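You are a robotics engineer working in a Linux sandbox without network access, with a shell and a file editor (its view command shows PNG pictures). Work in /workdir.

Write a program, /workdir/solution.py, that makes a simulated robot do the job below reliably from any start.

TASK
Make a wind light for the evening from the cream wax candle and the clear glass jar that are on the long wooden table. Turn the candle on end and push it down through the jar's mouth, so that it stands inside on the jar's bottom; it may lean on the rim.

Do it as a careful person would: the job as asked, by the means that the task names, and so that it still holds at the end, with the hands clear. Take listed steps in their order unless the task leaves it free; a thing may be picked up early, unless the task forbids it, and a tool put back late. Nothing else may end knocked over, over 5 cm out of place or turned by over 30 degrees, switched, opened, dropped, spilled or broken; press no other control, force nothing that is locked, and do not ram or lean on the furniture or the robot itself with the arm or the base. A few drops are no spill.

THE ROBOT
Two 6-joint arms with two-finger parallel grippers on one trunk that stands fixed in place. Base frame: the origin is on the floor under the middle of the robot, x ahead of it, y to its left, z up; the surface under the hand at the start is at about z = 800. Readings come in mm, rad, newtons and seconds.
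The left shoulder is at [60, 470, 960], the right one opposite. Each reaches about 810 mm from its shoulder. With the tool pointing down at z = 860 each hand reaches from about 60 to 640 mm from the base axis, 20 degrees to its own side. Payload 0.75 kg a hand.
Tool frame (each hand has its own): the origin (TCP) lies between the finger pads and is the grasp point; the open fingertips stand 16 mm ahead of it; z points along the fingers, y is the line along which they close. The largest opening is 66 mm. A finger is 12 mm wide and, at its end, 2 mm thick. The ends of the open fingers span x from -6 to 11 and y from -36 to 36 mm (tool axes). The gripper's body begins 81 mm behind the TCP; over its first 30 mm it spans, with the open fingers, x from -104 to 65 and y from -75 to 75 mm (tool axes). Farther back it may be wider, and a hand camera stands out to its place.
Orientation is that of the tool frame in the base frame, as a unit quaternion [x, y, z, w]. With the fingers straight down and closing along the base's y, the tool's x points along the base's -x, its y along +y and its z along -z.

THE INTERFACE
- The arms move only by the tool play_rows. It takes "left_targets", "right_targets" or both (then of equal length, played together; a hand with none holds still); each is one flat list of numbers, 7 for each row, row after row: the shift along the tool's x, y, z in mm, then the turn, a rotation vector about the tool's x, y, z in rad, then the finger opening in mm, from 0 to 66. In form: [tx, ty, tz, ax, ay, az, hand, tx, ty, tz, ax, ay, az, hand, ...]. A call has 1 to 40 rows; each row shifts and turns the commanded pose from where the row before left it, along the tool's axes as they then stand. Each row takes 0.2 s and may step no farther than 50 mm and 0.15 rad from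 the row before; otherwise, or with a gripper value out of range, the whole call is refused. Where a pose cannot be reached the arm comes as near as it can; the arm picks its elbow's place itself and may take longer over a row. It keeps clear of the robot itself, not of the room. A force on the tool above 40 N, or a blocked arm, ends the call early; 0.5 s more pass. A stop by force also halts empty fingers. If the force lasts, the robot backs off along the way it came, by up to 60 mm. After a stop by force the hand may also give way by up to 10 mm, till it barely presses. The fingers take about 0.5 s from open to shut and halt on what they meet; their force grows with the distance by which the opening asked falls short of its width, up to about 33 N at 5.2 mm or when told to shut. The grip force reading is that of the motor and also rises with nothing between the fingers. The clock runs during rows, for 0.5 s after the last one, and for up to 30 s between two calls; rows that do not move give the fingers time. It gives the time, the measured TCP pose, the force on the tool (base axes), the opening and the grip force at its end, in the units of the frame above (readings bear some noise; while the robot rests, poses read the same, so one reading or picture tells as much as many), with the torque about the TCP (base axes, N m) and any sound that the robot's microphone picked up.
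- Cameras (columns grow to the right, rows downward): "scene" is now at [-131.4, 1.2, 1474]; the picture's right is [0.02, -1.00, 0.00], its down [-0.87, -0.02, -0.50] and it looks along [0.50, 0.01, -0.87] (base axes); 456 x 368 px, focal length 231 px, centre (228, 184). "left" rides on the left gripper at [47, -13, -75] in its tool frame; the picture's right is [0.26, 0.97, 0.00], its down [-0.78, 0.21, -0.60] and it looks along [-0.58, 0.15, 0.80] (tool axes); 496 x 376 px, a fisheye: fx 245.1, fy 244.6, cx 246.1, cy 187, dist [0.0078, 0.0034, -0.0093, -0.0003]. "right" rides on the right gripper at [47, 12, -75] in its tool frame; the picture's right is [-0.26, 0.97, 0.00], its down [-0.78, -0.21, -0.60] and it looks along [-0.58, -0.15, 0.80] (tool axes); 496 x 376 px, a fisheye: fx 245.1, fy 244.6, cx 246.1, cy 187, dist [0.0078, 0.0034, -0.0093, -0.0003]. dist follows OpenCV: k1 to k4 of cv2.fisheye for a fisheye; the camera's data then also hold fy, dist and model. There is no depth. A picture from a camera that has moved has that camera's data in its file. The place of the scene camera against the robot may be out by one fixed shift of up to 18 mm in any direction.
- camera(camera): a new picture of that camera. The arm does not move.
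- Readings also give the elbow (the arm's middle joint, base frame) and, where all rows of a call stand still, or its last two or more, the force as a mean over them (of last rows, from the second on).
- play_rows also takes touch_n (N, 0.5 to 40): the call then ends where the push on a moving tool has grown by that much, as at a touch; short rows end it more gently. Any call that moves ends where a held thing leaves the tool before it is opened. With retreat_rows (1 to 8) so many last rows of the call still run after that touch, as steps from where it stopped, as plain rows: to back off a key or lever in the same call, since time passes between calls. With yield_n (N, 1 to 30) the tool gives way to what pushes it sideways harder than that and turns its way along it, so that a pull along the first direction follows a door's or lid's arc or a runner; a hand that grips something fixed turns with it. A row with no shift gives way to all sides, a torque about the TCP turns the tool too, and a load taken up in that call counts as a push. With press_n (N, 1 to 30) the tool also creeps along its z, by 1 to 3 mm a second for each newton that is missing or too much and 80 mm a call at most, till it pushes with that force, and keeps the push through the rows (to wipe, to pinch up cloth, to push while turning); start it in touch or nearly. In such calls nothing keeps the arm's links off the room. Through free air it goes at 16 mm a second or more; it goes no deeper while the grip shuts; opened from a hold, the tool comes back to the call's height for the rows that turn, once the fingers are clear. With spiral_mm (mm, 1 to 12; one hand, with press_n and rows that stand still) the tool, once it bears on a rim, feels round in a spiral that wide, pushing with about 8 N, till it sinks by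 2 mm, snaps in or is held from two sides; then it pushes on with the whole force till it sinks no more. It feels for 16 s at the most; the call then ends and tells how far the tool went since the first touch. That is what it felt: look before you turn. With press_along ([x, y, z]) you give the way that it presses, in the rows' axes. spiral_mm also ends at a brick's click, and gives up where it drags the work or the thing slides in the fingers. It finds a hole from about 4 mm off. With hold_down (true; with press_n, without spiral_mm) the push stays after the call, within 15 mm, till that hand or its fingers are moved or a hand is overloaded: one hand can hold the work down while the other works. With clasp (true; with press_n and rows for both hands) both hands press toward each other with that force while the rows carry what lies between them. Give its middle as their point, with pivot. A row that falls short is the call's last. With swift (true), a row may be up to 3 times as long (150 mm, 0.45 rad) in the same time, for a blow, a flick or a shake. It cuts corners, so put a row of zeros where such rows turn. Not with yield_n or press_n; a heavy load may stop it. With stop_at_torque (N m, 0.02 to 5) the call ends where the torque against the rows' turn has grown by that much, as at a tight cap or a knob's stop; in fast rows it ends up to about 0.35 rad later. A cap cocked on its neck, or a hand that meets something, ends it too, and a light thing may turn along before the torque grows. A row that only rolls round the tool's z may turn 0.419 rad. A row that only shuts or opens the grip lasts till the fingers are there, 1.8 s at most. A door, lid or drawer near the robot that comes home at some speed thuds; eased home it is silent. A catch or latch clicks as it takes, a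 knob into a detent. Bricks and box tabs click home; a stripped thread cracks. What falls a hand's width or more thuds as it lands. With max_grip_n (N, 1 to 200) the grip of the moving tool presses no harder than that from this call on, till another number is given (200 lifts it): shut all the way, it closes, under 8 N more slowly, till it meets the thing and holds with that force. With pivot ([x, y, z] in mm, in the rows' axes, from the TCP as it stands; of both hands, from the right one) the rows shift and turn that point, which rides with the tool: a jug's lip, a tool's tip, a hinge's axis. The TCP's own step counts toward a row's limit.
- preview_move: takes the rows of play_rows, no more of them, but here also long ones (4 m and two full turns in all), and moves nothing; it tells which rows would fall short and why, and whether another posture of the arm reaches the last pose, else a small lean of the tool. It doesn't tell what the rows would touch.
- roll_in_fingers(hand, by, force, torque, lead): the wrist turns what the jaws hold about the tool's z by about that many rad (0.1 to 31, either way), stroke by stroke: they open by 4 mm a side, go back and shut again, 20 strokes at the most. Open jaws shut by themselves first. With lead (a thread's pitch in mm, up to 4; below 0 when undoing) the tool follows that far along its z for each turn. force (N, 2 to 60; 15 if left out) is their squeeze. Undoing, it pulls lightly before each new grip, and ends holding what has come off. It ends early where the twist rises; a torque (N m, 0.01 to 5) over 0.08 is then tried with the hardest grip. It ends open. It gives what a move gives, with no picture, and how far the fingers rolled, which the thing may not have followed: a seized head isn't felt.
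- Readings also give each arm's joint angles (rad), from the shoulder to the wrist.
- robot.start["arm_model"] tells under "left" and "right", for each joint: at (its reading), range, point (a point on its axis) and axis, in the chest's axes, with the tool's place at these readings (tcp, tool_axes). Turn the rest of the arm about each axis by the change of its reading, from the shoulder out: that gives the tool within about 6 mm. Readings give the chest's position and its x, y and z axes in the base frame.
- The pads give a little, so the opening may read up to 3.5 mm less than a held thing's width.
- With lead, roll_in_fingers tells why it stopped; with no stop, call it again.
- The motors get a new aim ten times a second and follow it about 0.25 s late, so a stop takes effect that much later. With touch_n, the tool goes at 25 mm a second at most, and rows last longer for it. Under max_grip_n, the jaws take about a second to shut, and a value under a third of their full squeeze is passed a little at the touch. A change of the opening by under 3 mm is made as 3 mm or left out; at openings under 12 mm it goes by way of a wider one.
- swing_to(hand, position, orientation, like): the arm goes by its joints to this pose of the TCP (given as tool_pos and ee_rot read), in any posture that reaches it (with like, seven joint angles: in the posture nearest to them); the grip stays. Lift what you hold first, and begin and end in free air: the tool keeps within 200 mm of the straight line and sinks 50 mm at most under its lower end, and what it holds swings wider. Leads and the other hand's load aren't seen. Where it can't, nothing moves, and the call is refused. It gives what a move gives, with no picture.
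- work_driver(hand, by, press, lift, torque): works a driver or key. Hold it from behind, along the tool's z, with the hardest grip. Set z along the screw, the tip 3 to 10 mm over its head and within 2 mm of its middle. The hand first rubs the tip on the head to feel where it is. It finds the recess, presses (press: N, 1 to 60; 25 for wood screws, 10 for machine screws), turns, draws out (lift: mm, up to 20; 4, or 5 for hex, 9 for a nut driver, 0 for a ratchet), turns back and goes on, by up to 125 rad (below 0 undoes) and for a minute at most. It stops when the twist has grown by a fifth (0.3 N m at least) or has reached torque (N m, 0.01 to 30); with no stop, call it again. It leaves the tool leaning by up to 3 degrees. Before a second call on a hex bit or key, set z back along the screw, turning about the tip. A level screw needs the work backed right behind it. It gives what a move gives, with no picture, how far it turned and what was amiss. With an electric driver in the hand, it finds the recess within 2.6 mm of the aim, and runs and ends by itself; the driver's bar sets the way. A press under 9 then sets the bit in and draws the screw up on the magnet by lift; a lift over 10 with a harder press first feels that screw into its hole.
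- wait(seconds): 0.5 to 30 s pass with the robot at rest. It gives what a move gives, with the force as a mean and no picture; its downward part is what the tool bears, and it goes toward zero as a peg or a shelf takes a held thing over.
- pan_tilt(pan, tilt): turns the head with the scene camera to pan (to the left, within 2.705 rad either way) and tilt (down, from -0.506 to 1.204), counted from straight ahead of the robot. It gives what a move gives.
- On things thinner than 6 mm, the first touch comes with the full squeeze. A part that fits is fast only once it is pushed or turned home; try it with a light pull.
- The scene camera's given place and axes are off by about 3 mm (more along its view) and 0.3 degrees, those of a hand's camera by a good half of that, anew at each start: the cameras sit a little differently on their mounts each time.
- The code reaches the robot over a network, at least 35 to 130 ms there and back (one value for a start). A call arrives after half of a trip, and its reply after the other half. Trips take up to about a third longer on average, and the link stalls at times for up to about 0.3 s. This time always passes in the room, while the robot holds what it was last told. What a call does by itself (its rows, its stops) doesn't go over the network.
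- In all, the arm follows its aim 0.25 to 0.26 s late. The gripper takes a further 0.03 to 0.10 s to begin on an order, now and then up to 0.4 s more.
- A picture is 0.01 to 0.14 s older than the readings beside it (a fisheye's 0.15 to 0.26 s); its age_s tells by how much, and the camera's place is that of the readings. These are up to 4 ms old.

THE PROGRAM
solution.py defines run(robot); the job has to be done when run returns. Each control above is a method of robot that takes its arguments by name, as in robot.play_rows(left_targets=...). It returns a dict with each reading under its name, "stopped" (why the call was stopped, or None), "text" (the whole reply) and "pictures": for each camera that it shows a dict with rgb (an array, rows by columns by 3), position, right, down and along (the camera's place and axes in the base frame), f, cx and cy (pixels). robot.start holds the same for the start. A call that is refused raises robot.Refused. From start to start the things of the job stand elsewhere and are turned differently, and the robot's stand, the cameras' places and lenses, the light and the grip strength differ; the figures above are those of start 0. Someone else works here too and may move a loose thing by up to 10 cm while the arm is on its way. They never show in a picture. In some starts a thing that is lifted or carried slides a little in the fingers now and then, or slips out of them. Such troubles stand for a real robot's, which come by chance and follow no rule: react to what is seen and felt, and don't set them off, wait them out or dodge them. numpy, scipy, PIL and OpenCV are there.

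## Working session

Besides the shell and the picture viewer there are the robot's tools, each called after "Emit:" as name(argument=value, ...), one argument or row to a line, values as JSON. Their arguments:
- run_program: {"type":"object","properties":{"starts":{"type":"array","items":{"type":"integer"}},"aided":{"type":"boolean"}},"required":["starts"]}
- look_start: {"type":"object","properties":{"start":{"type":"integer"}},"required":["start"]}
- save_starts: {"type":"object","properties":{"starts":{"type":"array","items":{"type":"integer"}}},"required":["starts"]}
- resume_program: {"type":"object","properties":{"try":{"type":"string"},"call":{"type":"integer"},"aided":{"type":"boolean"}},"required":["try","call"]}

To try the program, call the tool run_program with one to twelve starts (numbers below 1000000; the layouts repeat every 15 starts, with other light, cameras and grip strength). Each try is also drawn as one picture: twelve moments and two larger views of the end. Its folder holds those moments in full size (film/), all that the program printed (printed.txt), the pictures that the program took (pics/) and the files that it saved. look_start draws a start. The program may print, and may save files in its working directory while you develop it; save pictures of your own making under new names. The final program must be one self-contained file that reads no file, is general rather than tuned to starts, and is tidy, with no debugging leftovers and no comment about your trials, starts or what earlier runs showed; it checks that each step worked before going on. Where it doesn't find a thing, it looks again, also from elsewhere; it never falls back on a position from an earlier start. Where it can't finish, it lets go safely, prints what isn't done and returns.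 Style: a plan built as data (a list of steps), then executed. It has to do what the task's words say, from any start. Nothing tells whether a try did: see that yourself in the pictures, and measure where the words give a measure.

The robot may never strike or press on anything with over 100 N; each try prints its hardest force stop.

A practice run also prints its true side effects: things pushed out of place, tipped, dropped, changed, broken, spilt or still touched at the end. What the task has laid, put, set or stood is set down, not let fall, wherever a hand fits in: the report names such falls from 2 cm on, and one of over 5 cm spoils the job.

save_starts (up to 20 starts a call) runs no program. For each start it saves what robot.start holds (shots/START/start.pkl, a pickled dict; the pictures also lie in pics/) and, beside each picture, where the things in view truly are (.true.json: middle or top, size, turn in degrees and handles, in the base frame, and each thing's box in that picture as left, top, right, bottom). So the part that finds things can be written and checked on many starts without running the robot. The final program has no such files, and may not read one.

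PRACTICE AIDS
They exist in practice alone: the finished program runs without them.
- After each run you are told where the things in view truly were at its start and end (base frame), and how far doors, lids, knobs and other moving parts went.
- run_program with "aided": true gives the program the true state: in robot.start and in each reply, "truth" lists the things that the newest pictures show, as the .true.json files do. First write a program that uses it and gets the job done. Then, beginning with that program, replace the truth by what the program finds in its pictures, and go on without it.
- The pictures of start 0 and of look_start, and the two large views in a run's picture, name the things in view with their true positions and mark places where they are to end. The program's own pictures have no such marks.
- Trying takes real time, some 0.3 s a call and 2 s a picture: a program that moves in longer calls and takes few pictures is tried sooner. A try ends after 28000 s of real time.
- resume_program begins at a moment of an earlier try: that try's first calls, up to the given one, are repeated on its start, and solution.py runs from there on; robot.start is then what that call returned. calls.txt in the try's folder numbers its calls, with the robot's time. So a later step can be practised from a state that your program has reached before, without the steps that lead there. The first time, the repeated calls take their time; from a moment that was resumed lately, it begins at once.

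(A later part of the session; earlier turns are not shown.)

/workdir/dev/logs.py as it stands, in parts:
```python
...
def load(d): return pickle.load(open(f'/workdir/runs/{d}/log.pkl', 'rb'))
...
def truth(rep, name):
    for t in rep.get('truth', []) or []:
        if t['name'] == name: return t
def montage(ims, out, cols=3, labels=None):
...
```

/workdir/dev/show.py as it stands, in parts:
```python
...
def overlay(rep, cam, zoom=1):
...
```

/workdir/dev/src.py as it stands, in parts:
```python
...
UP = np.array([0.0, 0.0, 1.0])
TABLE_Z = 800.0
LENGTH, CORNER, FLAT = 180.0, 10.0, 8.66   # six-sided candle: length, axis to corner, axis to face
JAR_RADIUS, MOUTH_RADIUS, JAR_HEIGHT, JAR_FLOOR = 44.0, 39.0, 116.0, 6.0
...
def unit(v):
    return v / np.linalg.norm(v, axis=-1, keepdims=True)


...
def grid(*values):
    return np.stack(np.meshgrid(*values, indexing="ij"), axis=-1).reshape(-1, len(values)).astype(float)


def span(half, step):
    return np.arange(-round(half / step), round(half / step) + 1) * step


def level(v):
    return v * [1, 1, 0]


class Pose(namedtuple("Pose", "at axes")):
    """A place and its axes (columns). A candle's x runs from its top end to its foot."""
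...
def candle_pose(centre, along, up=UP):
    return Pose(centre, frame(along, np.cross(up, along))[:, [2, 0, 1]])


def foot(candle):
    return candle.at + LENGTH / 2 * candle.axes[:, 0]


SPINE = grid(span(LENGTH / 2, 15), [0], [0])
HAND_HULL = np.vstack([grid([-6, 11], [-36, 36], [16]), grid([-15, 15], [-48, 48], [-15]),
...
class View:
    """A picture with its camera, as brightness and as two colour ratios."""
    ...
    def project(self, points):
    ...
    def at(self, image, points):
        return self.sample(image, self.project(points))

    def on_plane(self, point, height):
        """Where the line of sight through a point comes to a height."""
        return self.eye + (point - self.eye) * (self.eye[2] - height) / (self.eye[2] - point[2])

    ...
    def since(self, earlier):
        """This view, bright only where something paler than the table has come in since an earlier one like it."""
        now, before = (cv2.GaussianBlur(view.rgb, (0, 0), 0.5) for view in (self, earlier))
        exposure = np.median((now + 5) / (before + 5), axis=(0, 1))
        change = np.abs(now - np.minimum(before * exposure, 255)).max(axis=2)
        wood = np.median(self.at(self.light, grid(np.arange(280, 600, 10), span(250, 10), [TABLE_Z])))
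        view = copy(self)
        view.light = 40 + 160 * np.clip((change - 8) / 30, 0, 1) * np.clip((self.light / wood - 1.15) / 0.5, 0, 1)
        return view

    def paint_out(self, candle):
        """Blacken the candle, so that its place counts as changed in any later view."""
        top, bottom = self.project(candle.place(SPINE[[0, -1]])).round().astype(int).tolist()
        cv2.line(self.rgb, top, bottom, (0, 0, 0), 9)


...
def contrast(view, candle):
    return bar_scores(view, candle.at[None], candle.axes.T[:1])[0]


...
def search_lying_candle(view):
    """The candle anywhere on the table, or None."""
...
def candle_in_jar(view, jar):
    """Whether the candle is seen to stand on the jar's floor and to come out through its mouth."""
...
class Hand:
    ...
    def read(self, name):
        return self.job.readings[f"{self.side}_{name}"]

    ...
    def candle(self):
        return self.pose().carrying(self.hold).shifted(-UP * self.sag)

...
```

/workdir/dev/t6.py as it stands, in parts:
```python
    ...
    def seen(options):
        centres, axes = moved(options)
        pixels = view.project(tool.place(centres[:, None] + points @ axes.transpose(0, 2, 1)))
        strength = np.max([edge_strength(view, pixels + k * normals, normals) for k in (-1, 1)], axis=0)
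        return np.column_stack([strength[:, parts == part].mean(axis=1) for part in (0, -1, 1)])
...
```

```bash
cd /workdir; sed -n 333,600p dev/src.py
```

```text
def find_candle(view, centres, directions, spread, up=UP, tries=3):
    """Fit the most bar-like of the candidates; gives the best pose and how much of its outline is seen."""
    scores = bar_scores(view, centres, directions)
    fits = []
    while len(fits) < tries and np.isfinite(scores.max()):
        k = scores.argmax()
        fits.append(fit_candle(view, candle_pose(centres[k], directions[k], up), spread))
        if fits[-1][1].min() > 0.85 and scores[k] > 0.3:
            break
        ends_apart = np.linalg.norm(centres - centres[k], axis=1) + \
            LENGTH / 2 * np.linalg.norm(directions - directions[k], axis=1)
        scores[ends_apart < 14] = -np.inf
    return max(fits, key=lambda fit: clarity(fit[1]) + contrast(view, fit[0]))


def table_spots(step):
    """Places on the table's plane that an arm may reach."""
    return grid(np.arange(170, 800, step), span(620, step), [TABLE_Z])


def search_lying_candle(view):
    """The candle anywhere on the table, or None."""
    spots = table_spots(7) + UP * FLAT
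    surround = cv2.medianBlur(view.light.astype(np.uint8), 25).astype(np.float32)
    spots = spots[view.at(view.light, spots) > 1.2 * view.at(surround, spots) + 10]
    if not len(spots):
        return None
    directions = heading(np.radians(np.arange(0, 180, 5)))
    candle, seen = find_candle(view, np.repeat(spots, len(directions), axis=0), np.tile(directions, (len(spots), 1)),
                               (10, 10, 8, 0.01, 0.02, 0.1), tries=6)
    if contrast(view, candle) < 0.3 or seen[0] < 0.6 or seen[1:].mean() < 0.45:
        return None
    return candle_pose(view.on_plane(candle.at, TABLE_Z + FLAT), unit(level(candle.axes[:, 0])))


def track_lying_candle(view, expected, leeway):
    """The candle within leeway of where it is expected, or None."""
    candle, seen = fit_candle(view, expected, (5, 4, 4, 0.05, 0.03, 0.03))
    if clarity(seen) < 0.9:
        options = grid(span(leeway, 6), span(leeway, 3), span(0.2, 0.03))
        found = find_candle(view, expected.place(level(options)), heading(options[:, 2]) @ expected.axes.T,
                            (15, 15, 10, 0.07, 0.07, 0.1))
        candle, seen = found if clarity(found[1]) > clarity(seen) + 0.05 else (candle, seen)
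    return candle if clarity(seen) > 0.68 else None


def track_held_candle(view, tool, hold):
    """The candle in the tool's axes, allowing for a slide and a turn between the fingers, or None."""
    points, _, normals, parts = outline(view, tool.carrying(hold))
    along = hold.axes[:, 0]
    pinch = hold.at - (hold.at - PAD_AHEAD * UP) @ along * along
    options = grid(span(24, 1), span(2, 1), span(0.5, 0.0125))
    swings = turn(options[:, 2:] * [0, 1, 0])
    levers = hold.at - pinch + options[:, :1] * along
    centres, axes = pinch + options * [0, 1, 0] + (swings @ levers[..., None])[..., 0], swings @ hold.axes
    pixels = view.project(tool.place(centres[:, None] + points @ axes.transpose(0, 2, 1)))
    strength = np.maximum(*(edge_strength(view, pixels + step * normals, normals) for step in (-1, 1)))
    seen = np.column_stack([strength[:, parts == part].mean(axis=1) for part in (0, -1, 1)])
    best = np.argmax(clarity(seen) - 0.02 * np.sqrt(np.abs(options) @ [1, 0.3, 50]))
    return Pose(centres[best], axes[best]) if seen[best].min() > 0.7 else None


def track_upright_candle(view, expected):
    """The foot of the upright candle, at its expected distance from the camera, or None."""
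    side, upward = view.across(expected.at)
    options = grid(span(60, 3), span(48, 6), span(0.18, 0.03))
    candle, seen = find_candle(view, expected.at + options[:, :2] @ [side, upward],
                               unit(expected.axes[:, 0] + options[:, 2:] * side),
                               (12, 10, 10, 0.01, 0.08, 0.08), up=expected.axes[:, 2])
    if seen[0] < 0.45 or seen[2] < 0.4:
        return None
    return view.eye + unit(foot(candle) - view.eye) * np.linalg.norm(foot(expected) - view.eye)


def candle_in_jar(view, jar):
    """Whether the candle is seen to stand on the jar's floor and to come out through its mouth."""
    room = grid(span(30, 5), span(30, 5), [0])
    room = room[np.linalg.norm(room, axis=1) <= 30]
    feet = jar + UP * JAR_FLOOR + np.repeat(room, len(room), axis=0)
    directions = unit(feet - jar - UP * JAR_HEIGHT - np.tile(room, (len(room), 1)))
    candle, seen = find_candle(view, feet - LENGTH / 2 * directions, directions, (6, 6, 6, 0.01, 0.06, 0.06),
                               up=view.eye - jar)
    off = np.linalg.norm(level(view.on_plane(foot(candle), TABLE_Z + JAR_FLOOR) - jar))
    return contrast(view, candle) > 0.33 and seen[0] > 0.5 and off < JAR_RADIUS + 6


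# The jar's outline from obliquely above, as (to the side, toward the camera, height).
JAR_OUTLINE = np.array([(40 * np.sin(a), 40 * np.cos(a), 8) for a in np.radians(span(75, 25))] +
                       [(s * JAR_RADIUS, 0, z) for s in (-1, 1) for z in (25, 42, 59, 76, 92)] +
                       [(MOUTH_RADIUS * np.sin(a), -MOUTH_RADIUS * np.cos(a), JAR_HEIGHT)
                        for a in np.radians(span(75, 25))])


def jar_scores(view, bases, depths):
    """From 0 to 1: how much greener the picture is inside the jar's outline than outside it."""
    middles = (bases + UP * JAR_HEIGHT / 2)[:, None]
    sight = unit(middles - view.eye)
    toward = -unit(level(sight))
    edge = bases[:, None] + JAR_OUTLINE[:, :1] * np.cross(UP, toward) + JAR_OUTLINE[:, 1:2] * toward + \
        JAR_OUTLINE[:, 2:] * UP
    outward = unit(np.cross(sight, np.cross(edge - middles, sight)))
    usual = np.median(view.at(view.green, bases))
    green = np.maximum(view.green, usual - 0.06)
    inside, outside = (np.mean([view.at(green, edge + (s * d - WALL) * outward) for d in depths], axis=0)
                       for s in (-1, 1))
    return np.tanh(np.maximum(inside - outside, -0.04) / 0.09).mean(axis=1)


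def search_jar(view):
    """The middle of the jar's base anywhere on the table, or None."""
    bases = table_spots(8)
    scores = jar_scores(view, bases, (7, 15))
    if scores.max() < 0.42:
        return None
    bases = bases[scores.argmax()] + grid(span(14, 1), span(14, 1), [0])
    scores = jar_scores(view, bases, (2.5, 5, 8))
    return np.average(bases, axis=0, weights=np.maximum(scores - 0.93 * scores.max(), 0) + 1e-9)


def bare_table(view, points, near):
    """Whether all the points have the colour of the wood round the place near."""
    wood = near + 110 * heading(np.linspace(0, 2 * np.pi, 60))
    red, green = (view.at(image, points) - np.median(view.at(image, wood)) for image in (view.red, view.green))
    bright = view.at(view.light, points) / np.median(view.at(view.light, wood))
    return np.mean((np.abs(red) < 0.17) & (np.abs(green) < 0.06) & (np.abs(np.log(bright + 1e-3)) < 0.7)) > 0.96


# ---------------------------------------------------------------- moving

class Hand:
    """One arm with its gripper and camera.

    aim is the commanded pose, hold the candle in the tool's axes, and sag how much lower than
    the readings tell the candle has been felt to hang.
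    """

    def __init__(self, job, side):
        self.job, self.side = job, side
        self.arm = Arm(job.readings["arm_model"][side], np.array(job.readings["chest position"]))
        self.aim, self.opening, self.hold, self.sag = self.pose(), OPEN, None, 0.0
        self.home = Pose(np.array([330.0, 430.0 * SIDES[side], 1100.0]), frame(-UP, heading(np.pi)))

    def read(self, name):
        return self.job.readings[f"{self.side}_{name}"]

    def pose(self):
        return Pose(np.array(self.read("tool_pos")), Rotation.from_quat(self.read("ee_rot")).as_matrix())

    def candle(self):
        return self.pose().carrying(self.hold).shifted(-UP * self.sag)

    def grips_candle(self):
        return self.opening == 0 and 2 * FLAT - 6 < self.read("grip_width") < 2 * CORNER + 4

    def hull(self):
        return HAND_HULL if self.hold is None else np.vstack([HAND_HULL, self.hold.place(SPINE)])

    def play(self, poses):
        for first in range(0, len(poses), 40):
            rows = []
            for pose in poses[first:first + 40]:
                rows += [*self.aim.inverse().place(pose.at), *turn_between(self.aim.axes, pose.axes), self.opening]
                self.aim = pose
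            stopped = self.job.call("play_rows", **{f"{self.side}_targets": [float(v) for v in rows]})["stopped"]
            if stopped:
                self.aim = self.pose()
            if self.hold is not None and not self.grips_candle():
                self.hold = None
                raise Setback("the candle slipped out of the fingers")
            if stopped:
                raise Setback(stopped)

    def fingers(self, opening):
        self.opening = opening
        self.play([self.aim] * 3)

    def line(self, goal, step=20.0):
        start = self.aim
        shift, rotvec = goal.at - start.at, turn_between(start.axes, goal.axes)
        rows = int(max(np.linalg.norm(shift) / step, np.linalg.norm(rotvec) / 0.08)) + 1
        self.play([Pose(start.at + shift * t, start.axes @ turn(rotvec * t)) for t in np.arange(1, rows + 1) / rows])

    def shift(self, by, step=20.0):
        self.line(self.aim.shifted(by), step)

    def come_down(self, goal):
        """Arrive from above, so that the soft joints always trail the command the same way."""
        self.line(goal.shifted(UP * RUN_UP))
        self.line(goal, step=12)

    def steer(self, goal):
        """Come down so that the measured place, not the commanded one, is at the goal."""
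        self.come_down(goal.shifted(self.aim.at - self.pose().at))

    def travel(self, goal):
        """Go to the goal by the joints, with the hand and its load kept above the jar on the way."""
        start, end = self.arm.joints(self.aim), self.arm.joints(goal)
        if end is None:
            raise Setback("a place is out of reach")
        if start is None:
            start = np.array(self.read("joint angles"))
        hull = self.hull()

        def lowest(pose):
            return pose.place(hull)[:, 2].min()

        floor, rows = min(CLEAR_Z, lowest(self.aim), lowest(goal)), 3
        while True:
            t = np.arange(1, rows + 1) / rows
            poses = [self.arm.forward(start + (end - start) * s) for s in t - 0.1 * np.sin(2 * np.pi * t)]
            poses = [pose.shifted(UP * max(0.0, floor - lowest(pose))) for pose in poses]
            haste = max(max(np.linalg.norm(b.at - a.at) / 40, np.linalg.norm(turn_between(a.axes, b.axes)) / 0.13)
                        for a, b in zip([self.aim] + poses, poses))
            if haste <= 1 or rows > 120:
                return self.play(poses)
            rows = int(rows * haste) + 1

    def feel_down(self, depth, step):
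        """Go on down by small steps, by depth at the most; True at a touch.

        A longer move down must come first, so that the joints' friction is already in the readings.
        """
        start, friction = self.pose().at, max(self.read("force")[2], 6.0)
        stalled = 0.0
        while self.pose().at[2] > start[2] - depth:
            before = self.pose().at
            self.shift(0.3 * level(start - before) - UP * step)
            stalled = stalled + step if before[2] - self.pose().at[2] < 0.4 * step else 0.0
            if stalled > 24 or stalled and self.read("force")[2] > friction + 3.5:
                return True
        return False

    def lower_foot(self, height):
        """Bring the held candle's foot straight down to a height."""
        self.shift(UP * min(height - foot(self.candle())[2], 0), step=8)

    def relax(self):
        """Take the push off whatever the tool bears on."""
        self.shift(UP * (self.pose().at[2] - self.aim.at[2]))

    def park(self):
        if np.linalg.norm(self.aim.at - self.home.at) > 5:
            self.opening = OPEN
            self.travel(self.home)


class Job:
    """The robot, its latest readings and what is known of the table."""

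    def __init__(self, robot):
        self.robot, self.readings = robot, dict(robot.start)
        self.hands = [Hand(self, side) for side in SIDES]
        self.scene_eye = np.array(robot.start["pictures"]["scene"]["position"])
        self.overview = self.jar = self.candle = None
        self.done = False

    def call(self, control, **arguments):
        try:
            reply = getattr(self.robot, control)(**arguments)
        except self.robot.Refused as refusal:
            for hand in self.hands:
                hand.aim = hand.pose()
            raise Setback(f"{control} was refused: {refusal}") from refusal
        self.readings.update(reply)
        return reply

    def look(self, camera):
        view = View(self.call("camera", camera=camera)["pictures"][camera])
```

```bash
cd /workdir; grep -n -A24 'check_wind_light' runs/010_start7/out.txt | cut -c1-200 | head -40
```

```text
153:## check_wind_light call 125 []
154-## survey call 125 []
155-  play l 33 t 145.4 [ 330.3  431.4 1095.4] lag [ 0.2  1.4 -4.6] F [4.4, 0.2, -4.2] w 65.8
156-    search_jar [128] [487.4 311.1 800. ] [] 0.2s
157-    candle_in_jar [128] False [array([ 98., 100.,  67.,  31.]), array([ 94., 100.,   0.,  20.]), array([ 98., 100.,  67.,  29.])] 0.1s
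158-    search_lying_candle [128] <[ 195.4 -417.8  808.7] x[ -0. 100.  -0.]> [array([94., 22., 89., 56.]), array([ 94.,  22., 100.,  56.]), array([92., 67., 33., 52.]), array([ 94.,  22., 100.,  57.])
159-Setback: the candle does not stand in the jar.
160-## draw_back call 128 []
161-## survey call 128 []
162-    search_jar [130] [486.3 310.9 800. ] [] 0.1s
163-    candle_in_jar [130] False [array([0., 0., 0., 1.]), array([0., 0., 0., 1.]), array([0., 0., 0., 1.])] 0.1s
164-    search_lying_candle [130] <[ 195.2 -415.2  808.7] x[ -1. 100.  -0.]> [array([94., 22., 89., 56.]), array([ 94.,  22., 100.,  58.]), array([ 94.,  22., 100.,  57.]), array([94., 22., 78., 56.])
165-## hover_over_candle call 130 ['right', '<[ 195.2 -415.2  808.7] x[   1. -100.    0.]>', '0.24434609527920614']
166-  play r 20 t 154.2 [ 194.6 -288.1  967.1] lag [0.2 0.7 4.1] F [2.3, 2.2, 6.8] w 66.1
167-    track_lying_candle [132] None [array([ 4., 11., 22., -7.]), array([15., 11., 78.,  3.]), array([50.,  0., 33.,  5.]), array([50., 11., 22., -7.])] 0.1s
168-Setback: the candle is not where it was seen.
169-## draw_back call 132 []
170-## survey call 132 []
171-  play r 20 t 159.0 [ 328.3 -431.1 1093.3] lag [-1.8 -1.1 -6.7] F [-3.5, 0.3, -9.4] w 66.1
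172-    search_jar [135] [486.6 310.6 800. ] [] 0.1s
173-    candle_in_jar [135] False [array([4., 0., 0., 2.]), array([6., 0., 0., 2.]), array([6., 0., 0., 2.])] 0.1s
174-    search_lying_candle [135] <[ 195.3 -415.9  808.7] x[ -0. 100.  -0.]> [array([94., 22., 89., 56.]), array([ 94.,  22., 100.,  57.]), array([ 94.,  22., 100.,  57.]), array([94., 22., 78., 56.])
175-## hover_over_candle call 135 ['right', '<[ 195.3 -415.9  808.7] x[   0. -100.    0.]>', '0.24434609527920614']
176-  play r 20 t 166.3 [ 194.8 -288.1  965.9] lag [-0.3  1.4  2.9] F [1.8, 0.5, 7.0] w 66.1
177-    track_lying_candle [137] None [array([ 4., 11., 33., -6.]), array([17., 11., 78.,  1.]), array([50., 11., 22.,  2.]), array([52., 44., 22.,  3.])] 0.1s
```

```bash
cd /workdir; cat > dev/t13.py <<'E'
import sys; sys.path.insert(0,'/workdir/dev')
from show import *
log=logs.load('010_start7')
b=None
for n,(tag,rep) in enumerate(log[:129]):
    for nm,a,r in rep.get('seen',[]):
        if nm=='search_lying_candle' and r is not None and n<128:
            b=View(list(rep['pictures'].values())[0]); b.paint_out(Pose(*r)); print(n)
rep=log[128][1]; v=View(rep['pictures']['scene']); s=v.since(b)
im=overlay(rep,'scene',2)
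d=cv2.resize(np.clip(s.light,0,255).astype(np.uint8),None,fx=2,fy=2,interpolation=cv2.INTER_CUBIC)
bb=cv2.resize(b.rgb.astype(np.uint8),None,fx=2,fy=2,interpolation=cv2.INTER_CUBIC)
logs.montage([im,d,bb],'m.png',2)
E
python dev/t13.py
```

```text
4
60
```

View /workdir/pics/m.png

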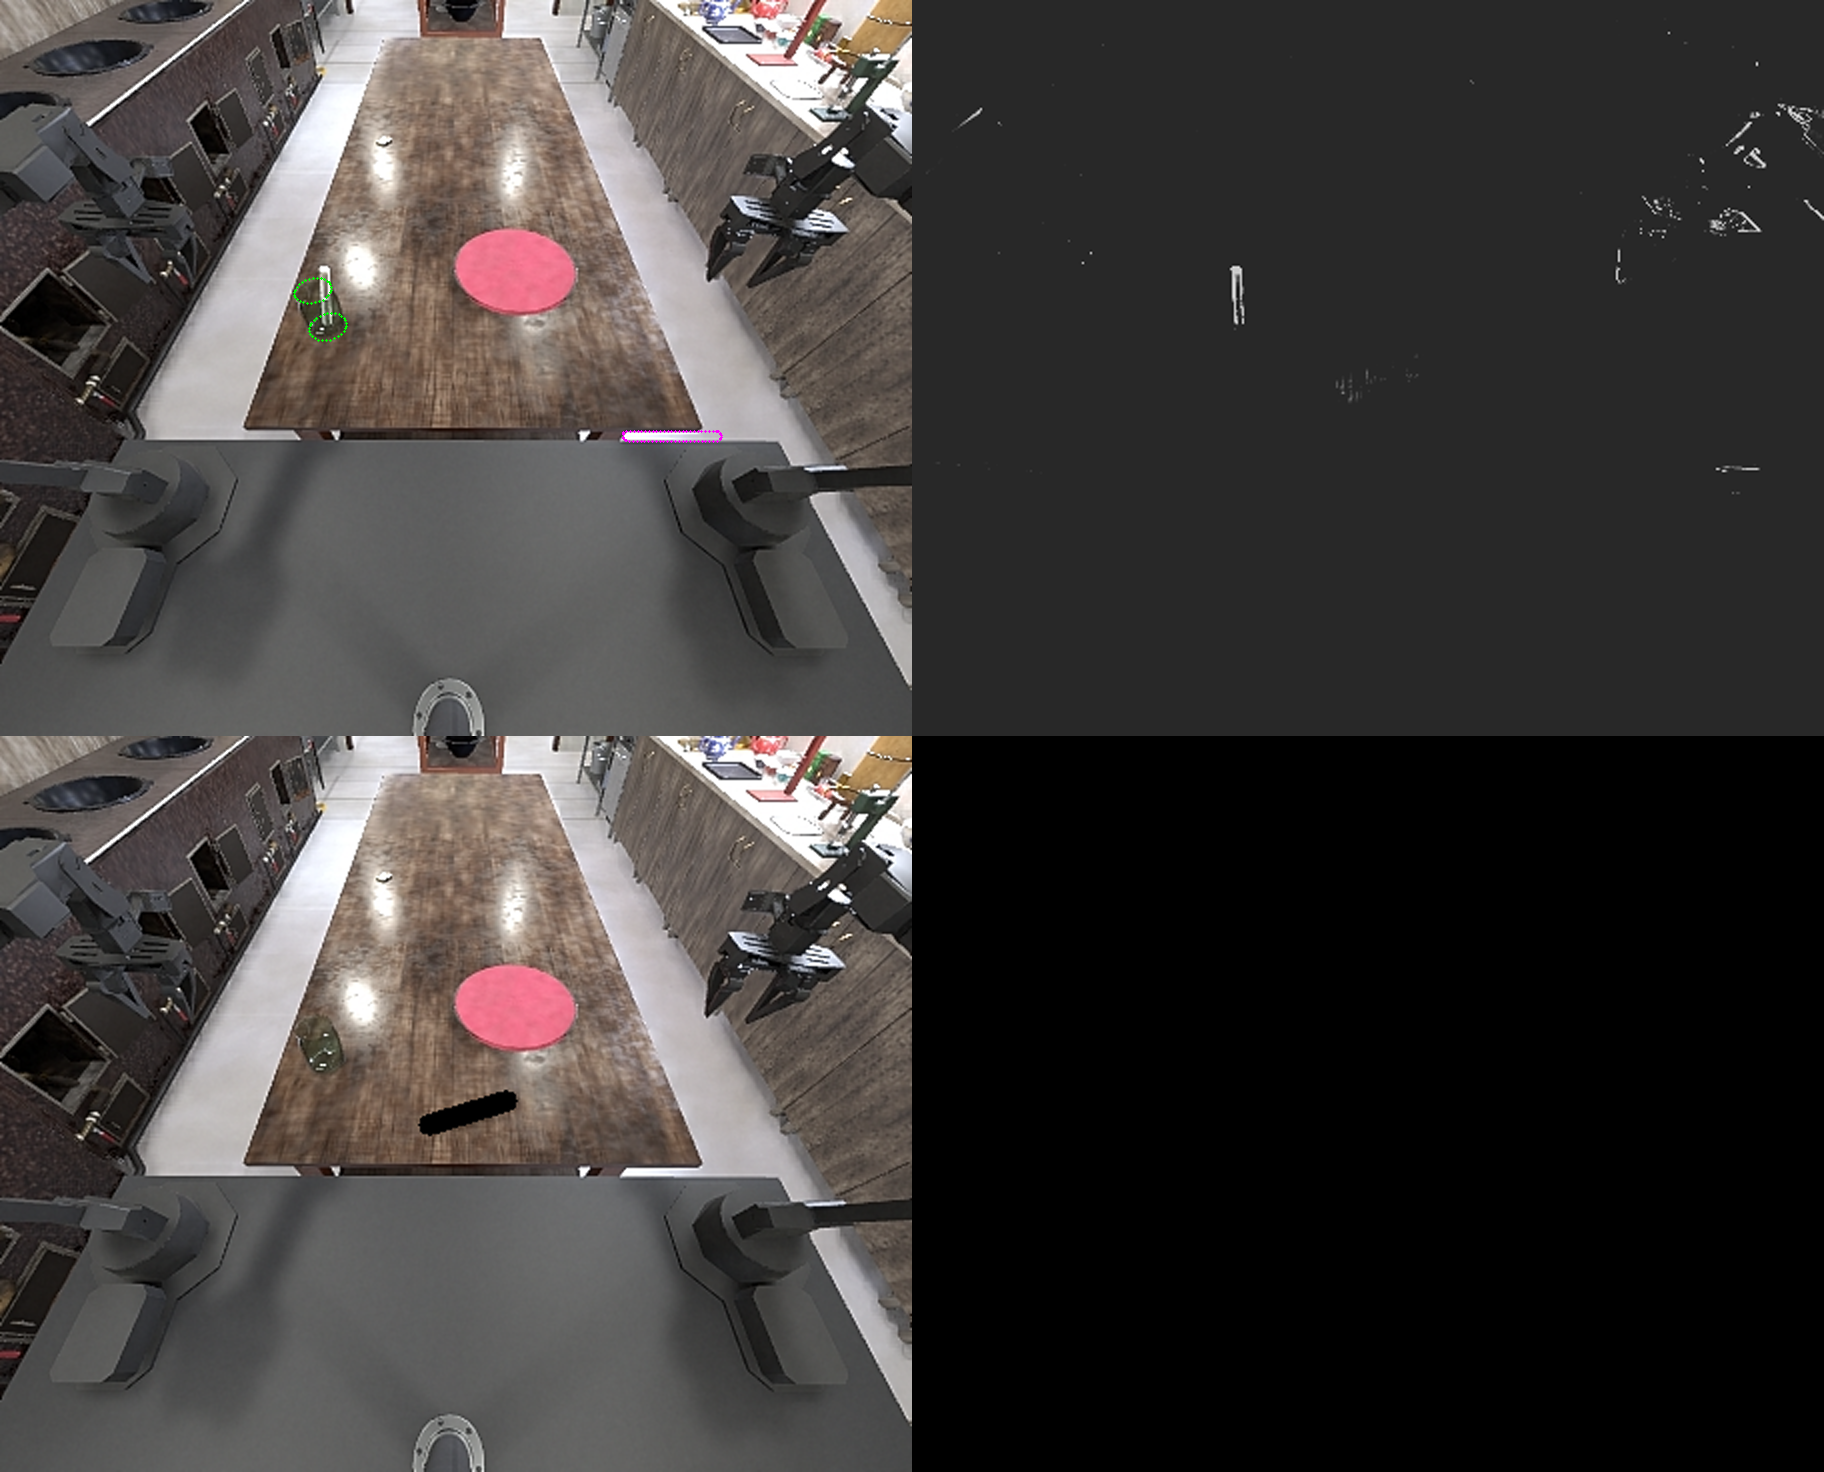

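```bash
cd /workdir; cat > dev/t14.py <<'E'
# in-jar evidence and lying decoys over all logged scene pictures
import sys, glob, os; sys.path.insert(0, '/workdir/dev')
from show import *
import src
np.set_printoptions(precision=2, suppress=True, linewidth=200)
last=[None]; ff=src.find_candle
def spy(*a,**k):
    r=ff(*a,**k); last[0]=r; return r
src.find_candle=spy
def ev(v,jar):
    ok=src.candle_in_jar(v,jar); c,s=last[0]
    off=np.linalg.norm(level(v.on_plane(foot(c),806)-jar))
    return f'{int(ok)} c{contrast(v,c):.2f} s{s} off{off:3.0f}'
for d in sorted(x for p in sys.argv[1:] for x in glob.glob(f'runs/{p}_*')):
    log = logs.load(os.path.basename(d)); b=None; k=0
    for n,(tag,rep) in enumerate(log):
        for nm,a,r in rep.get('seen',[]):
            if k: continue
            v=View(list(rep['pictures'].values())[0])
            if nm=='candle_in_jar' and b is not None:
                t=logs.truth(rep,'wax candle'); inj = t is not None and t['centre'][2]>860
                ly=src.search_lying_candle(v)
                print(d[5:].ljust(12),str(n).ljust(3),'IN ' if inj else 'out','since',ev(v.since(b),a[0]),'| raw',ev(v,a[0]),'| decoy' if inj and ly else '', ly.at.round() if inj and ly else '')
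                k=inj
            if nm=='search_lying_candle' and r is not None and not k: b=v; b.paint_out(Pose(*r))
E
python dev/t14.py 009 010 2>&1 | cut -c1-170
```

```text
009_start0   65  IN  since 1 c0.62 s[1.   1.   0.89] off  3 | raw 1 c0.54 s[0.98 1.   1.  ] off  3  
009_start1   16  out since 0 c0.00 s[0. 0. 0.] off 30 | raw 0 c0.04 s[0.77 0.67 1.  ] off 32  
009_start1   83  IN  since 1 c0.69 s[0.88 1.   0.56] off 15 | raw 0 c0.06 s[0.81 1.   1.  ] off 24 | decoy [ 210. -438.  809.]
009_start10  36  out since 0 c-0.14 s[0.   0.   0.78] off 33 | raw 0 c0.12 s[0.71 1.   1.  ] off 29  
009_start10  64  out since 0 c0.00 s[0. 0. 0.] off 30 | raw 0 c0.12 s[0.65 1.   1.  ] off 28  
009_start10  131 IN  since 1 c0.70 s[1. 1. 1.] off 10 | raw 1 c0.57 s[1. 1. 1.] off 11 | decoy [ 206. -428.  809.]
009_start11  69  IN  since 1 c0.50 s[1. 1. 1.] off 44 | raw 1 c0.40 s[0.94 1.   1.  ] off  8 | decoy [ 192. -422.  809.]
009_start2   71  IN  since 1 c0.70 s[1. 1. 1.] off  7 | raw 1 c0.58 s[0.98 1.   1.  ] off  6 | decoy [ 207. -422.  809.]
009_start3   36  out since 0 c-0.05 s[0.04 0.   1.  ] off 31 | raw 0 c0.09 s[0.5  1.   0.78] off 32  
009_start3   46  out since 0 c0.00 s[0. 0. 0.] off 30 | raw 0 c-0.03 s[0.65 1.   1.  ] off 30  
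009_start3   54  out since 0 c0.00 s[0. 0. 0.] off 30 | raw 0 c-0.01 s[0.67 1.   1.  ] off 31  
009_start3   62  out since 0 c0.00 s[0. 0. 0.] off 30 | raw 0 c-0.03 s[0.67 0.89 1.  ] off 30  
009_start3   126 IN  since 1 c0.67 s[0.98 1.   0.89] off  2 | raw 0 c0.10 s[0.81 1.   1.  ] off  6  
009_start4   71  IN  since 1 c0.66 s[0.96 1.   1.  ] off  8 | raw 1 c0.49 s[1. 1. 1.] off  6 | decoy [541.  29. 809.]
009_start5   59  IN  since 1 c0.69 s[1. 1. 1.] off  4 | raw 0 c0.32 s[0.9 1.  1. ] off  7 | decoy [444. -36. 809.]
009_start6   76  IN  since 1 c0.65 s[1. 1. 1.] off  5 | raw 1 c0.54 s[0.98 1.   1.  ] off  4 | decoy [ 196. -412.  809.]
009_start7   56  out since 0 c-0.00 s[0.04 0.44 0.  ] off 35 | raw 0 c0.01 s[0.67 1.   0.67] off 22  
009_start7   84  out since 0 c0.00 s[0. 0. 0.] off 30 | raw 0 c-0.20 s[0.6  0.67 1.  ] off 32  
009_start7   144 IN  since 1 c0.60 s[0.96 1.   0.78] off 10 | raw 1 c0.61 s[0.98 0.78 1.  ] off 10 | decoy [ 195. -416.  809.]
009_start8   78  IN  since 1 c0.62 s[1.   1.   0.89] off 28 | raw 1 c0.63 s[1. 1. 1.] off 12 | decoy [343. 241. 809.]
009_start9   68  IN  since 1 c0.68 s[1.   1.   0.78] off 11 | raw 1 c0.53 s[0.96 1.   1.  ] off  6 | decoy [426.  66. 809.]
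010_start10  76  IN  since 1 c0.65 s[0.96 1.   1.  ] off 15 | raw 1 c0.52 s[1. 1. 1.] off 12 | decoy [ 206. -428.  809.]
010_start12  16  out since 0 c0.00 s[0.06 0.   0.67] off 18 | raw 0 c0.03 s[0.77 0.89 0.78] off 37  
010_start12  87  IN  since 1 c0.58 s[0.98 1.   1.  ] off  4 | raw 1 c0.39 s[0.96 1.   0.89] off 21 | decoy [ 198. -411.  809.]
010_start13  16  out since 0 c0.05 s[0.12 1.   0.  ] off 27 | raw 0 c0.19 s[0.83 0.56 0.89] off 18  
010_start13  86  IN  since 1 c0.49 s[1. 1. 1.] off 13 | raw 1 c0.39 s[1.   0.44 1.  ] off 10 | decoy [ 201. -373.  809.]
010_start14  52  out since 0 c0.02 s[0.15 0.56 0.  ] off 29 | raw 0 c0.12 s[0.6  0.22 0.78] off 29  
010_start14  119 IN  since 1 c0.60 s[1.   1.   0.78] off  5 | raw 0 c0.26 s[0.92 1.   0.78] off  5 | decoy [ 202. -416.  809.]
010_start15  70  IN  since 1 c0.69 s[1. 1. 1.] off  6 | raw 1 c0.55 s[0.98 1.   1.  ] off  5 | decoy [ 196. -467.  809.]
010_start16  79  IN  since 1 c0.63 s[0.94 1.   1.  ] off  5 | raw 0 c0.19 s[0.92 1.   1.  ] off  3 | decoy [ 191. -425.  809.]
010_start17  16  out since 0 c0.02 s[0.02 0.   0.  ] off 19 | raw 0 c0.09 s[0.56 0.78 0.89] off 28  
010_start17  85  IN  since 1 c0.60 s[1. 1. 1.] off 11 | raw 1 c0.53 s[0.96 1.   1.  ] off  8  
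010_start18  35  out since 0 c0.06 s[0. 0. 0.] off 29 | raw 0 c-0.07 s[0.79 1.   1.  ] off 33  
010_start18  107 IN  since 1 c0.62 s[1.   1.   0.89] off 27 | raw 0 c0.16 s[0.92 1.   1.  ] off  2  
010_start19  78  IN  since 1 c0.70 s[1. 1. 1.] off  8 | raw 1 c0.57 s[0.98 1.   1.  ] off  7 | decoy [541.  43. 809.]
010_start3   35  out since 0 c-0.06 s[0.15 0.   1.  ] off 30 | raw 0 c-0.00 s[0.6 1.  1. ] off 29  
010_start3   66  out since 0 c0.00 s[0. 0. 0.] off 30 | raw 0 c0.02 s[0.65 1.   1.  ] off 30  
010_start3   132 IN  since 1 c0.48 s[0.96 1.   1.  ] off  8 | raw 0 c0.08 s[0.73 1.   1.  ] off 25  
010_start7   60  out since 0 c-0.00 s[0.02 0.   0.78] off 29 | raw 0 c-0.18 s[0.52 0.78 1.  ] off 32  
010_start7   128 IN  since 0 c0.31 s[0.98 1.   0.67] off  9 | raw 0 c0.28 s[1.   1.   0.89] off  7 | decoy [ 195. -418.  809.]
010_start8   77  IN  since 1 c0.60 s[1. 1. 1.] off 11 | raw 1 c0.64 s[1. 1. 1.] off 15 | decoy [338. 242. 809.]
```

```bash
cd /workdir; ls dev runs shots | head -150 | tr '\n' ' '; python - <<'E'
import json,glob
for s in range(15):
    f=sorted(glob.glob(f'/workdir/shots/{s}/pics/*scene*.true.json'))
    t=json.load(open(f[0]))
    t=t if isinstance(t,list) else t.get('things',t)
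    print(s,[(x['name'],x.get('centre') or x.get('top')) for x in t if x['name'] in('wax candle','jar')])
E
```

```text
dev: kin.py logs.py mont.py probe1.py probe2.py probe_common.py show.py show2.py src.py src_v1.py t1.py t10.py t11.py t12.py t13.py t14.py t2.py t3.py t4.py t5.py t6.py t7.py t8.py t9.py tail.py vis.py  runs: 002_start0 003_start0 003_start1 003_start14 003_start3 003_start7 003_start8 004_start0 004_start1 004_start14 004_start3 004_start7 004_start8 005_start14 006_start8 007_start14 008_start8 009_start0 009_start1 009_start10 009_start11 009_start2 009_start3 009_start4 009_start5 009_start6 009_start7 009_start8 009_start9 010_start10 010_start12 010_start13 010_start14 010_start15 010_start16 010_start17 010_start18 010_start19 010_start3 010_start7 010_start8  shots: 0 1 10 11 12 13 14 15 16 17 18 19 2 3 4 5 6 7 8 9 0 [('wax candle', [295.0, -161.0, 809.0]), ('jar', [414.0, 71.0, 806.0])]
1 [('wax candle', [440.0, 45.0, 809.0]), ('jar', [561.0, 269.0, 806.0])]
2 [('wax candle', [360.0, -98.0, 809.0]), ('jar', [408.0, 77.0, 806.0])]
3 [('wax candle', [404.0, -271.0, 809.0]), ('jar', [424.0, -132.0, 806.0])]
4 [('wax candle', [497.0, -232.0, 809.0]), ('jar', [424.0, 26.0, 806.0])]
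5 [('wax candle', [415.0, -250.0, 809.0]), ('jar', [346.0, -25.0, 806.0])]
6 [('wax candle', [356.0, -208.0, 809.0]), ('jar', [385.0, 110.0, 806.0])]
7 [('wax candle', [402.0, -138.0, 809.0]), ('jar', [483.0, 297.0, 806.0])]
8 [('wax candle', [294.0, -21.0, 809.0]), ('jar', [264.0, 203.0, 806.0])]
9 [('wax candle', [433.0, -160.0, 809.0]), ('jar', [320.0, 48.0, 806.0])]
10 [('wax candle', [428.0, -222.0, 809.0]), ('jar', [447.0, 115.0, 806.0])]
11 [('wax candle', [429.0, -307.0, 809.0]), ('jar', [317.0, -59.0, 806.0])]
12 [('wax candle', [326.0, -200.0, 809.0]), ('jar', [303.0, 28.0, 806.0])]
13 [('wax candle', [418.0, -183.0, 809.0]), ('jar', [434.0, 200.0, 806.0])]
14 [('wax candle', [356.0, -213.0, 809.0]), ('jar', [472.0, 144.0, 806.0])]
```

```bash
cd /workdir; cat > dev/t15.py <<'E'
import sys, glob, os, pickle; sys.path.insert(0, '/workdir/dev')
from show import *
def table_spots(view, step):
    xs, ys = np.arange(150, 800, step), span(620, step)
    spots = grid(xs, ys, [TABLE_Z])
    tint = np.median(view.at(view.red, grid(np.arange(280, 600, 10), span(250, 10), [TABLE_Z])))
    wood = (view.at(view.red, spots) > tint - 0.12).reshape(len(xs), len(ys))
    patches, _ = ndimage.label(ndimage.binary_opening(wood, iterations=2))
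    top = patches == 1 + np.bincount(patches.ravel())[1:].argmax()
    inside = cv2.fillConvexPoly(np.zeros(top.shape, np.uint8), cv2.convexHull(cv2.findNonZero(top.astype(np.uint8))), 1)
    return spots[ndimage.binary_erosion(inside, iterations=2).ravel()], tint, spots[wood.ravel()]
ims=[];lab=[]
for d in ['009_start%d'%k for k in range(12)]+['010_start%d'%k for k in range(12,20)]:
    log=logs.load(d)
    rep=[r for t,r in log[1:] if 'scene' in r['pictures']][0]
    v=View(rep['pictures']['scene']); s,t,w=table_spots(v,7)
    im=rep['pictures']['scene']['rgb'].copy()
    for x,y in v.project(w[::5]).round().astype(int):
        if 0<=x<456 and 0<=y<368: im[y,x]=(0,0,255)
    cv2.polylines(im,[cv2.convexHull(v.project(s).round().astype(np.int32))],True,(0,255,0),1)
    ims.append(im[80:240,60:400]); lab.append(f'{d} {t:.2f}')
logs.montage(ims,'m.png',4,lab)
E
python dev/t15.py
```

```text
(no output)
```

View /workdir/pics/m.png

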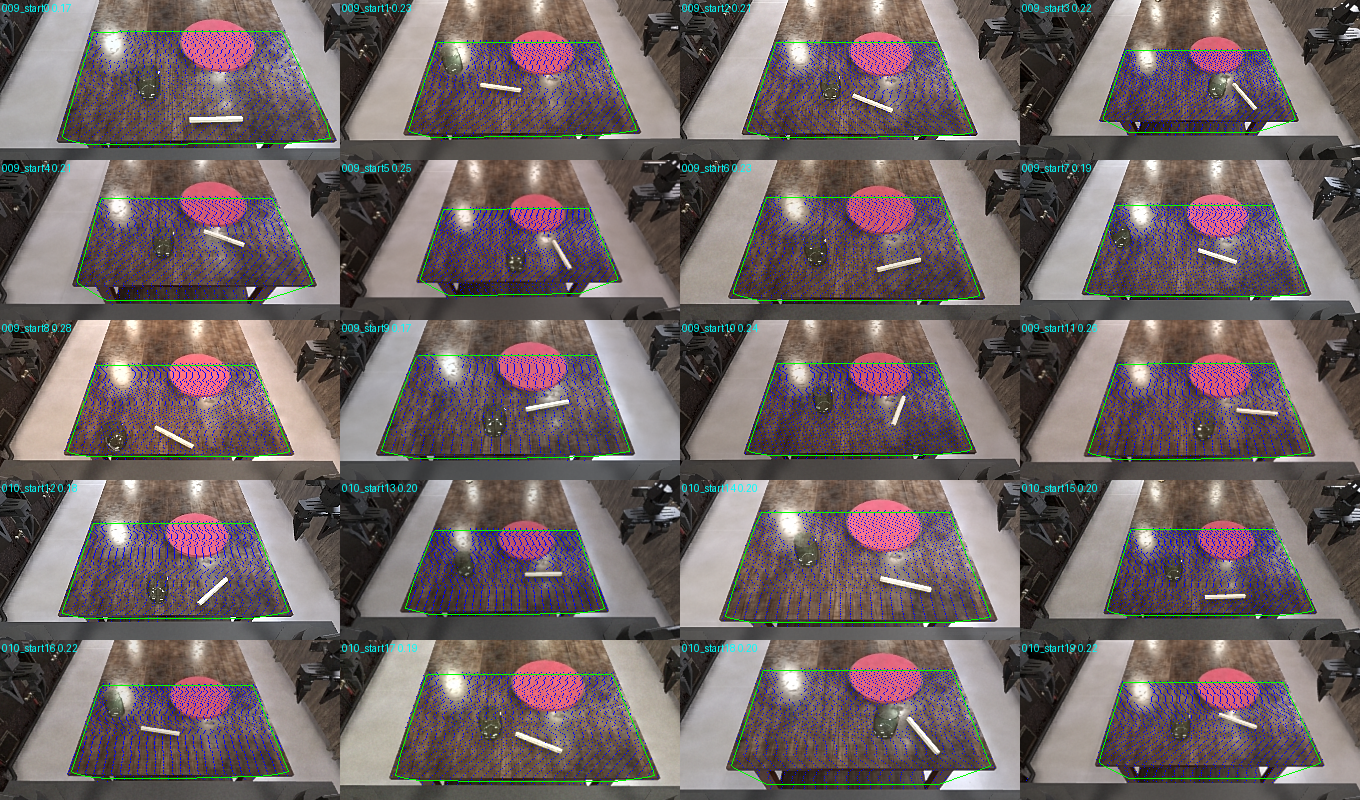

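```bash
cd /workdir; cp dev/src.py dev/src_v2.py; python - <<'E'
s=open('dev/src.py').read()
def rep(a,b):
    global s
    assert s.count(a)==1,a
    s=s.replace(a,b)
rep('''def table_spots(step):
    """Places on the table's plane that an arm may reach."""
    return grid(np.arange(170, 800, step), span(620, step), [TABLE_Z])
''','''def table_spots(view):
    """Places in the arms' reach that lie within the outline of the table's wood."""
    xs, ys = np.arange(150, 800, 7), span(620, 7)
    spots = grid(xs, ys, [TABLE_Z])
    wood = view.at(view.red, spots) > np.median(view.at(view.red, TABLE_MIDDLE)) - 0.12
    patches, _ = ndimage.label(ndimage.binary_opening(wood.reshape(len(xs), len(ys)), iterations=2))
    top = np.uint8(patches == 1 + np.bincount(patches.ravel())[1:].argmax())
    cv2.fillConvexPoly(top, cv2.convexHull(cv2.findNonZero(top)), 1)
    return spots[ndimage.binary_erosion(top, iterations=3).ravel()]
''')
rep('''    spots = table_spots(7) + UP * FLAT
    surround = cv2.medianBlur(view.light.astype(np.uint8), 25).astype(np.float32)
    spots = spots[view.at(view.light, spots) > 1.2 * view.at(surround, spots) + 10]
''','''    table = table_spots(view) + UP * FLAT
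    surround = cv2.medianBlur(view.light.astype(np.uint8), 25).astype(np.float32)
    spots = table[view.at(view.light, table) > 1.2 * view.at(surround, table) + 10]
''')
rep('''    if contrast(view, candle) < 0.3 or seen[0] < 0.6 or seen[1:].mean() < 0.45:
        return None
    return candle_pose(view.on_plane(candle.at, TABLE_Z + FLAT), unit(level(candle.axes[:, 0])))
''','''    centre = view.on_plane(candle.at, TABLE_Z + FLAT)
    if contrast(view, candle) < 0.3 or seen[0] < 0.6 or seen[1:].mean() < 0.45 or \\
            np.linalg.norm(table - centre, axis=1).min() > 7:
        return None
    return candle_pose(centre, unit(level(candle.axes[:, 0])))
''')
rep("    bases = table_spots(8)\n","    bases = table_spots(view)\n")
rep('''        wood = np.median(self.at(self.light, grid(np.arange(280, 600, 10), span(250, 10), [TABLE_Z])))
        view = copy(self)
        view.light = 40 + 160 * np.clip((change - 8) / 30, 0, 1) * np.clip((self.light / wood - 1.15) / 0.5, 0, 1)
''','''        pale = ndimage.grey_closing(self.light, size=3) / np.median(self.at(self.light, TABLE_MIDDLE))
        view = copy(self)
        view.light = 40 + 160 * np.clip((change - 8) / 30, 0, 1) * np.clip((pale - 1.15) / 0.5, 0, 1)
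''')
rep('''SPINE = grid(''','''TABLE_MIDDLE = grid(np.arange(280, 600, 10), span(250, 10), [TABLE_Z])
SPINE = grid(''')
rep("    return contrast(view, candle) > 0.33 and seen[0] > 0.5 and off < JAR_RADIUS + 6\n",
    "    return contrast(view, candle) + seen[0] > 1.12 and off < JAR_RADIUS + 6\n")
open('dev/src.py','w').write(s)
E
python dev/t14.py 009 010 2>&1 | cut -c1-170
```

```text
009_start0   65  IN  since 1 c0.63 s[1. 1. 1.] off 18 | raw 1 c0.54 s[0.98 1.   1.  ] off  3  
009_start1   16  out since 0 c0.00 s[0. 0. 0.] off 30 | raw 0 c0.04 s[0.77 0.67 1.  ] off 32  
009_start1   83  IN  since 1 c0.69 s[0.88 1.   0.56] off 14 | raw 0 c0.06 s[0.81 1.   1.  ] off 24  
009_start10  36  out since 0 c-0.14 s[0.   0.   0.78] off 33 | raw 0 c0.12 s[0.71 1.   1.  ] off 29  
009_start10  64  out since 0 c0.00 s[0. 0. 0.] off 30 | raw 0 c0.12 s[0.65 1.   1.  ] off 28  
009_start10  131 IN  since 1 c0.70 s[1. 1. 1.] off 10 | raw 1 c0.57 s[1. 1. 1.] off 11 | decoy [552. 136. 809.]
009_start11  69  IN  since 1 c0.50 s[1. 1. 1.] off 43 | raw 1 c0.40 s[0.94 1.   1.  ] off  8 | decoy [397. -72. 809.]
009_start2   71  IN  since 1 c0.70 s[1. 1. 1.] off  8 | raw 1 c0.58 s[0.98 1.   1.  ] off  6 | decoy [514.  90. 809.]
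009_start3   36  out since 0 c-0.05 s[0.04 0.   1.  ] off 31 | raw 0 c0.09 s[0.5  1.   0.78] off 32  
009_start3   46  out since 0 c0.00 s[0. 0. 0.] off 30 | raw 0 c-0.03 s[0.65 1.   1.  ] off 30  
009_start3   54  out since 0 c0.00 s[0. 0. 0.] off 30 | raw 0 c-0.01 s[0.67 1.   1.  ] off 31  
009_start3   62  out since 0 c0.00 s[0. 0. 0.] off 30 | raw 0 c-0.03 s[0.67 0.89 1.  ] off 30  
009_start3   126 IN  since 1 c0.69 s[0.98 1.   0.89] off  4 | raw 0 c0.10 s[0.81 1.   1.  ] off  6  
009_start4   71  IN  since 1 c0.68 s[0.98 1.   1.  ] off  9 | raw 1 c0.49 s[1. 1. 1.] off  6 | decoy [541.  29. 809.]
009_start5   59  IN  since 1 c0.64 s[1. 1. 1.] off  6 | raw 1 c0.32 s[0.9 1.  1. ] off  7 | decoy [444. -36. 809.]
009_start6   76  IN  since 1 c0.70 s[1. 1. 1.] off  2 | raw 1 c0.54 s[0.98 1.   1.  ] off  4 | decoy [477. 144. 809.]
009_start7   56  out since 0 c-0.00 s[0.04 0.44 0.  ] off 35 | raw 0 c0.01 s[0.67 1.   0.67] off 22  
009_start7   84  out since 0 c0.00 s[0. 0. 0.] off 30 | raw 0 c-0.20 s[0.6  0.67 1.  ] off 32  
009_start7   144 IN  since 1 c0.65 s[0.98 1.   1.  ] off 10 | raw 1 c0.61 s[0.98 0.78 1.  ] off 10 | decoy [628. 374. 809.]
009_start8   78  IN  since 1 c0.64 s[1. 1. 1.] off 12 | raw 1 c0.63 s[1. 1. 1.] off 12 | decoy [343. 241. 809.]
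009_start9   68  IN  since 1 c0.66 s[1. 1. 1.] off 14 | raw 1 c0.53 s[0.96 1.   1.  ] off  6 | decoy [426.  66. 809.]
010_start10  76  IN  since 1 c0.58 s[1. 1. 1.] off 16 | raw 1 c0.52 s[1. 1. 1.] off 12 | decoy [553. 138. 809.]
010_start12  16  out since 0 c0.00 s[0.06 0.   0.67] off 18 | raw 0 c0.03 s[0.77 0.89 0.78] off 37  
010_start12  87  IN  since 1 c0.59 s[1.   1.   0.89] off  3 | raw 1 c0.39 s[0.96 1.   0.89] off 21 | decoy [436.  59. 809.]
010_start13  16  out since 0 c0.05 s[0.12 1.   0.  ] off 27 | raw 0 c0.19 s[0.83 0.56 0.89] off 18  
010_start13  86  IN  since 1 c0.49 s[1. 1. 1.] off 13 | raw 1 c0.39 s[1.   0.44 1.  ] off 10 | decoy [528. 239. 809.]
010_start14  52  out since 0 c0.02 s[0.15 0.56 0.  ] off 29 | raw 0 c0.12 s[0.6  0.22 0.78] off 29  
010_start14  119 IN  since 1 c0.64 s[1.   1.   0.89] off  7 | raw 1 c0.26 s[0.92 1.   0.78] off  5 | decoy [561. 178. 809.]
010_start15  70  IN  since 1 c0.70 s[1. 1. 1.] off  5 | raw 1 c0.55 s[0.98 1.   1.  ] off  5 | decoy [532.  85. 809.]
010_start16  79  IN  since 1 c0.68 s[0.96 1.   1.  ] off  4 | raw 0 c0.19 s[0.92 1.   1.  ] off  3 | decoy [725. 324. 809.]
010_start17  16  out since 0 c0.01 s[0.02 0.   0.  ] off 17 | raw 0 c0.09 s[0.56 0.78 0.89] off 28  
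010_start17  85  IN  since 1 c0.61 s[1. 1. 1.] off 11 | raw 1 c0.53 s[0.96 1.   1.  ] off  8 | decoy [529.  83. 809.]
010_start18  35  out since 0 c0.06 s[0. 0. 0.] off 29 | raw 0 c-0.07 s[0.79 1.   1.  ] off 33  
010_start18  107 IN  since 1 c0.68 s[0.98 1.   0.56] off  1 | raw 0 c0.16 s[0.92 1.   1.  ] off  2  
010_start19  78  IN  since 1 c0.70 s[1. 1. 1.] off  8 | raw 1 c0.57 s[0.98 1.   1.  ] off  7 | decoy [541.  43. 809.]
010_start3   35  out since 0 c-0.06 s[0.15 0.   1.  ] off 30 | raw 0 c-0.00 s[0.6 1.  1. ] off 29  
010_start3   66  out since 0 c0.00 s[0. 0. 0.] off 30 | raw 0 c0.02 s[0.65 1.   1.  ] off 30  
010_start3   132 IN  since 1 c0.63 s[0.98 1.   1.  ] off  5 | raw 0 c0.08 s[0.73 1.   1.  ] off 25  
010_start7   60  out since 0 c-0.00 s[0.02 0.   0.78] off 29 | raw 0 c-0.18 s[0.52 0.78 1.  ] off 32  
010_start7   128 IN  since 1 c0.68 s[1. 1. 1.] off  9 | raw 1 c0.28 s[1.   1.   0.89] off  7  
010_start8   77  IN  since 1 c0.63 s[1. 1. 1.] off 10 | raw 1 c0.64 s[1. 1. 1.] off 15 | decoy [338. 242. 809.]
```

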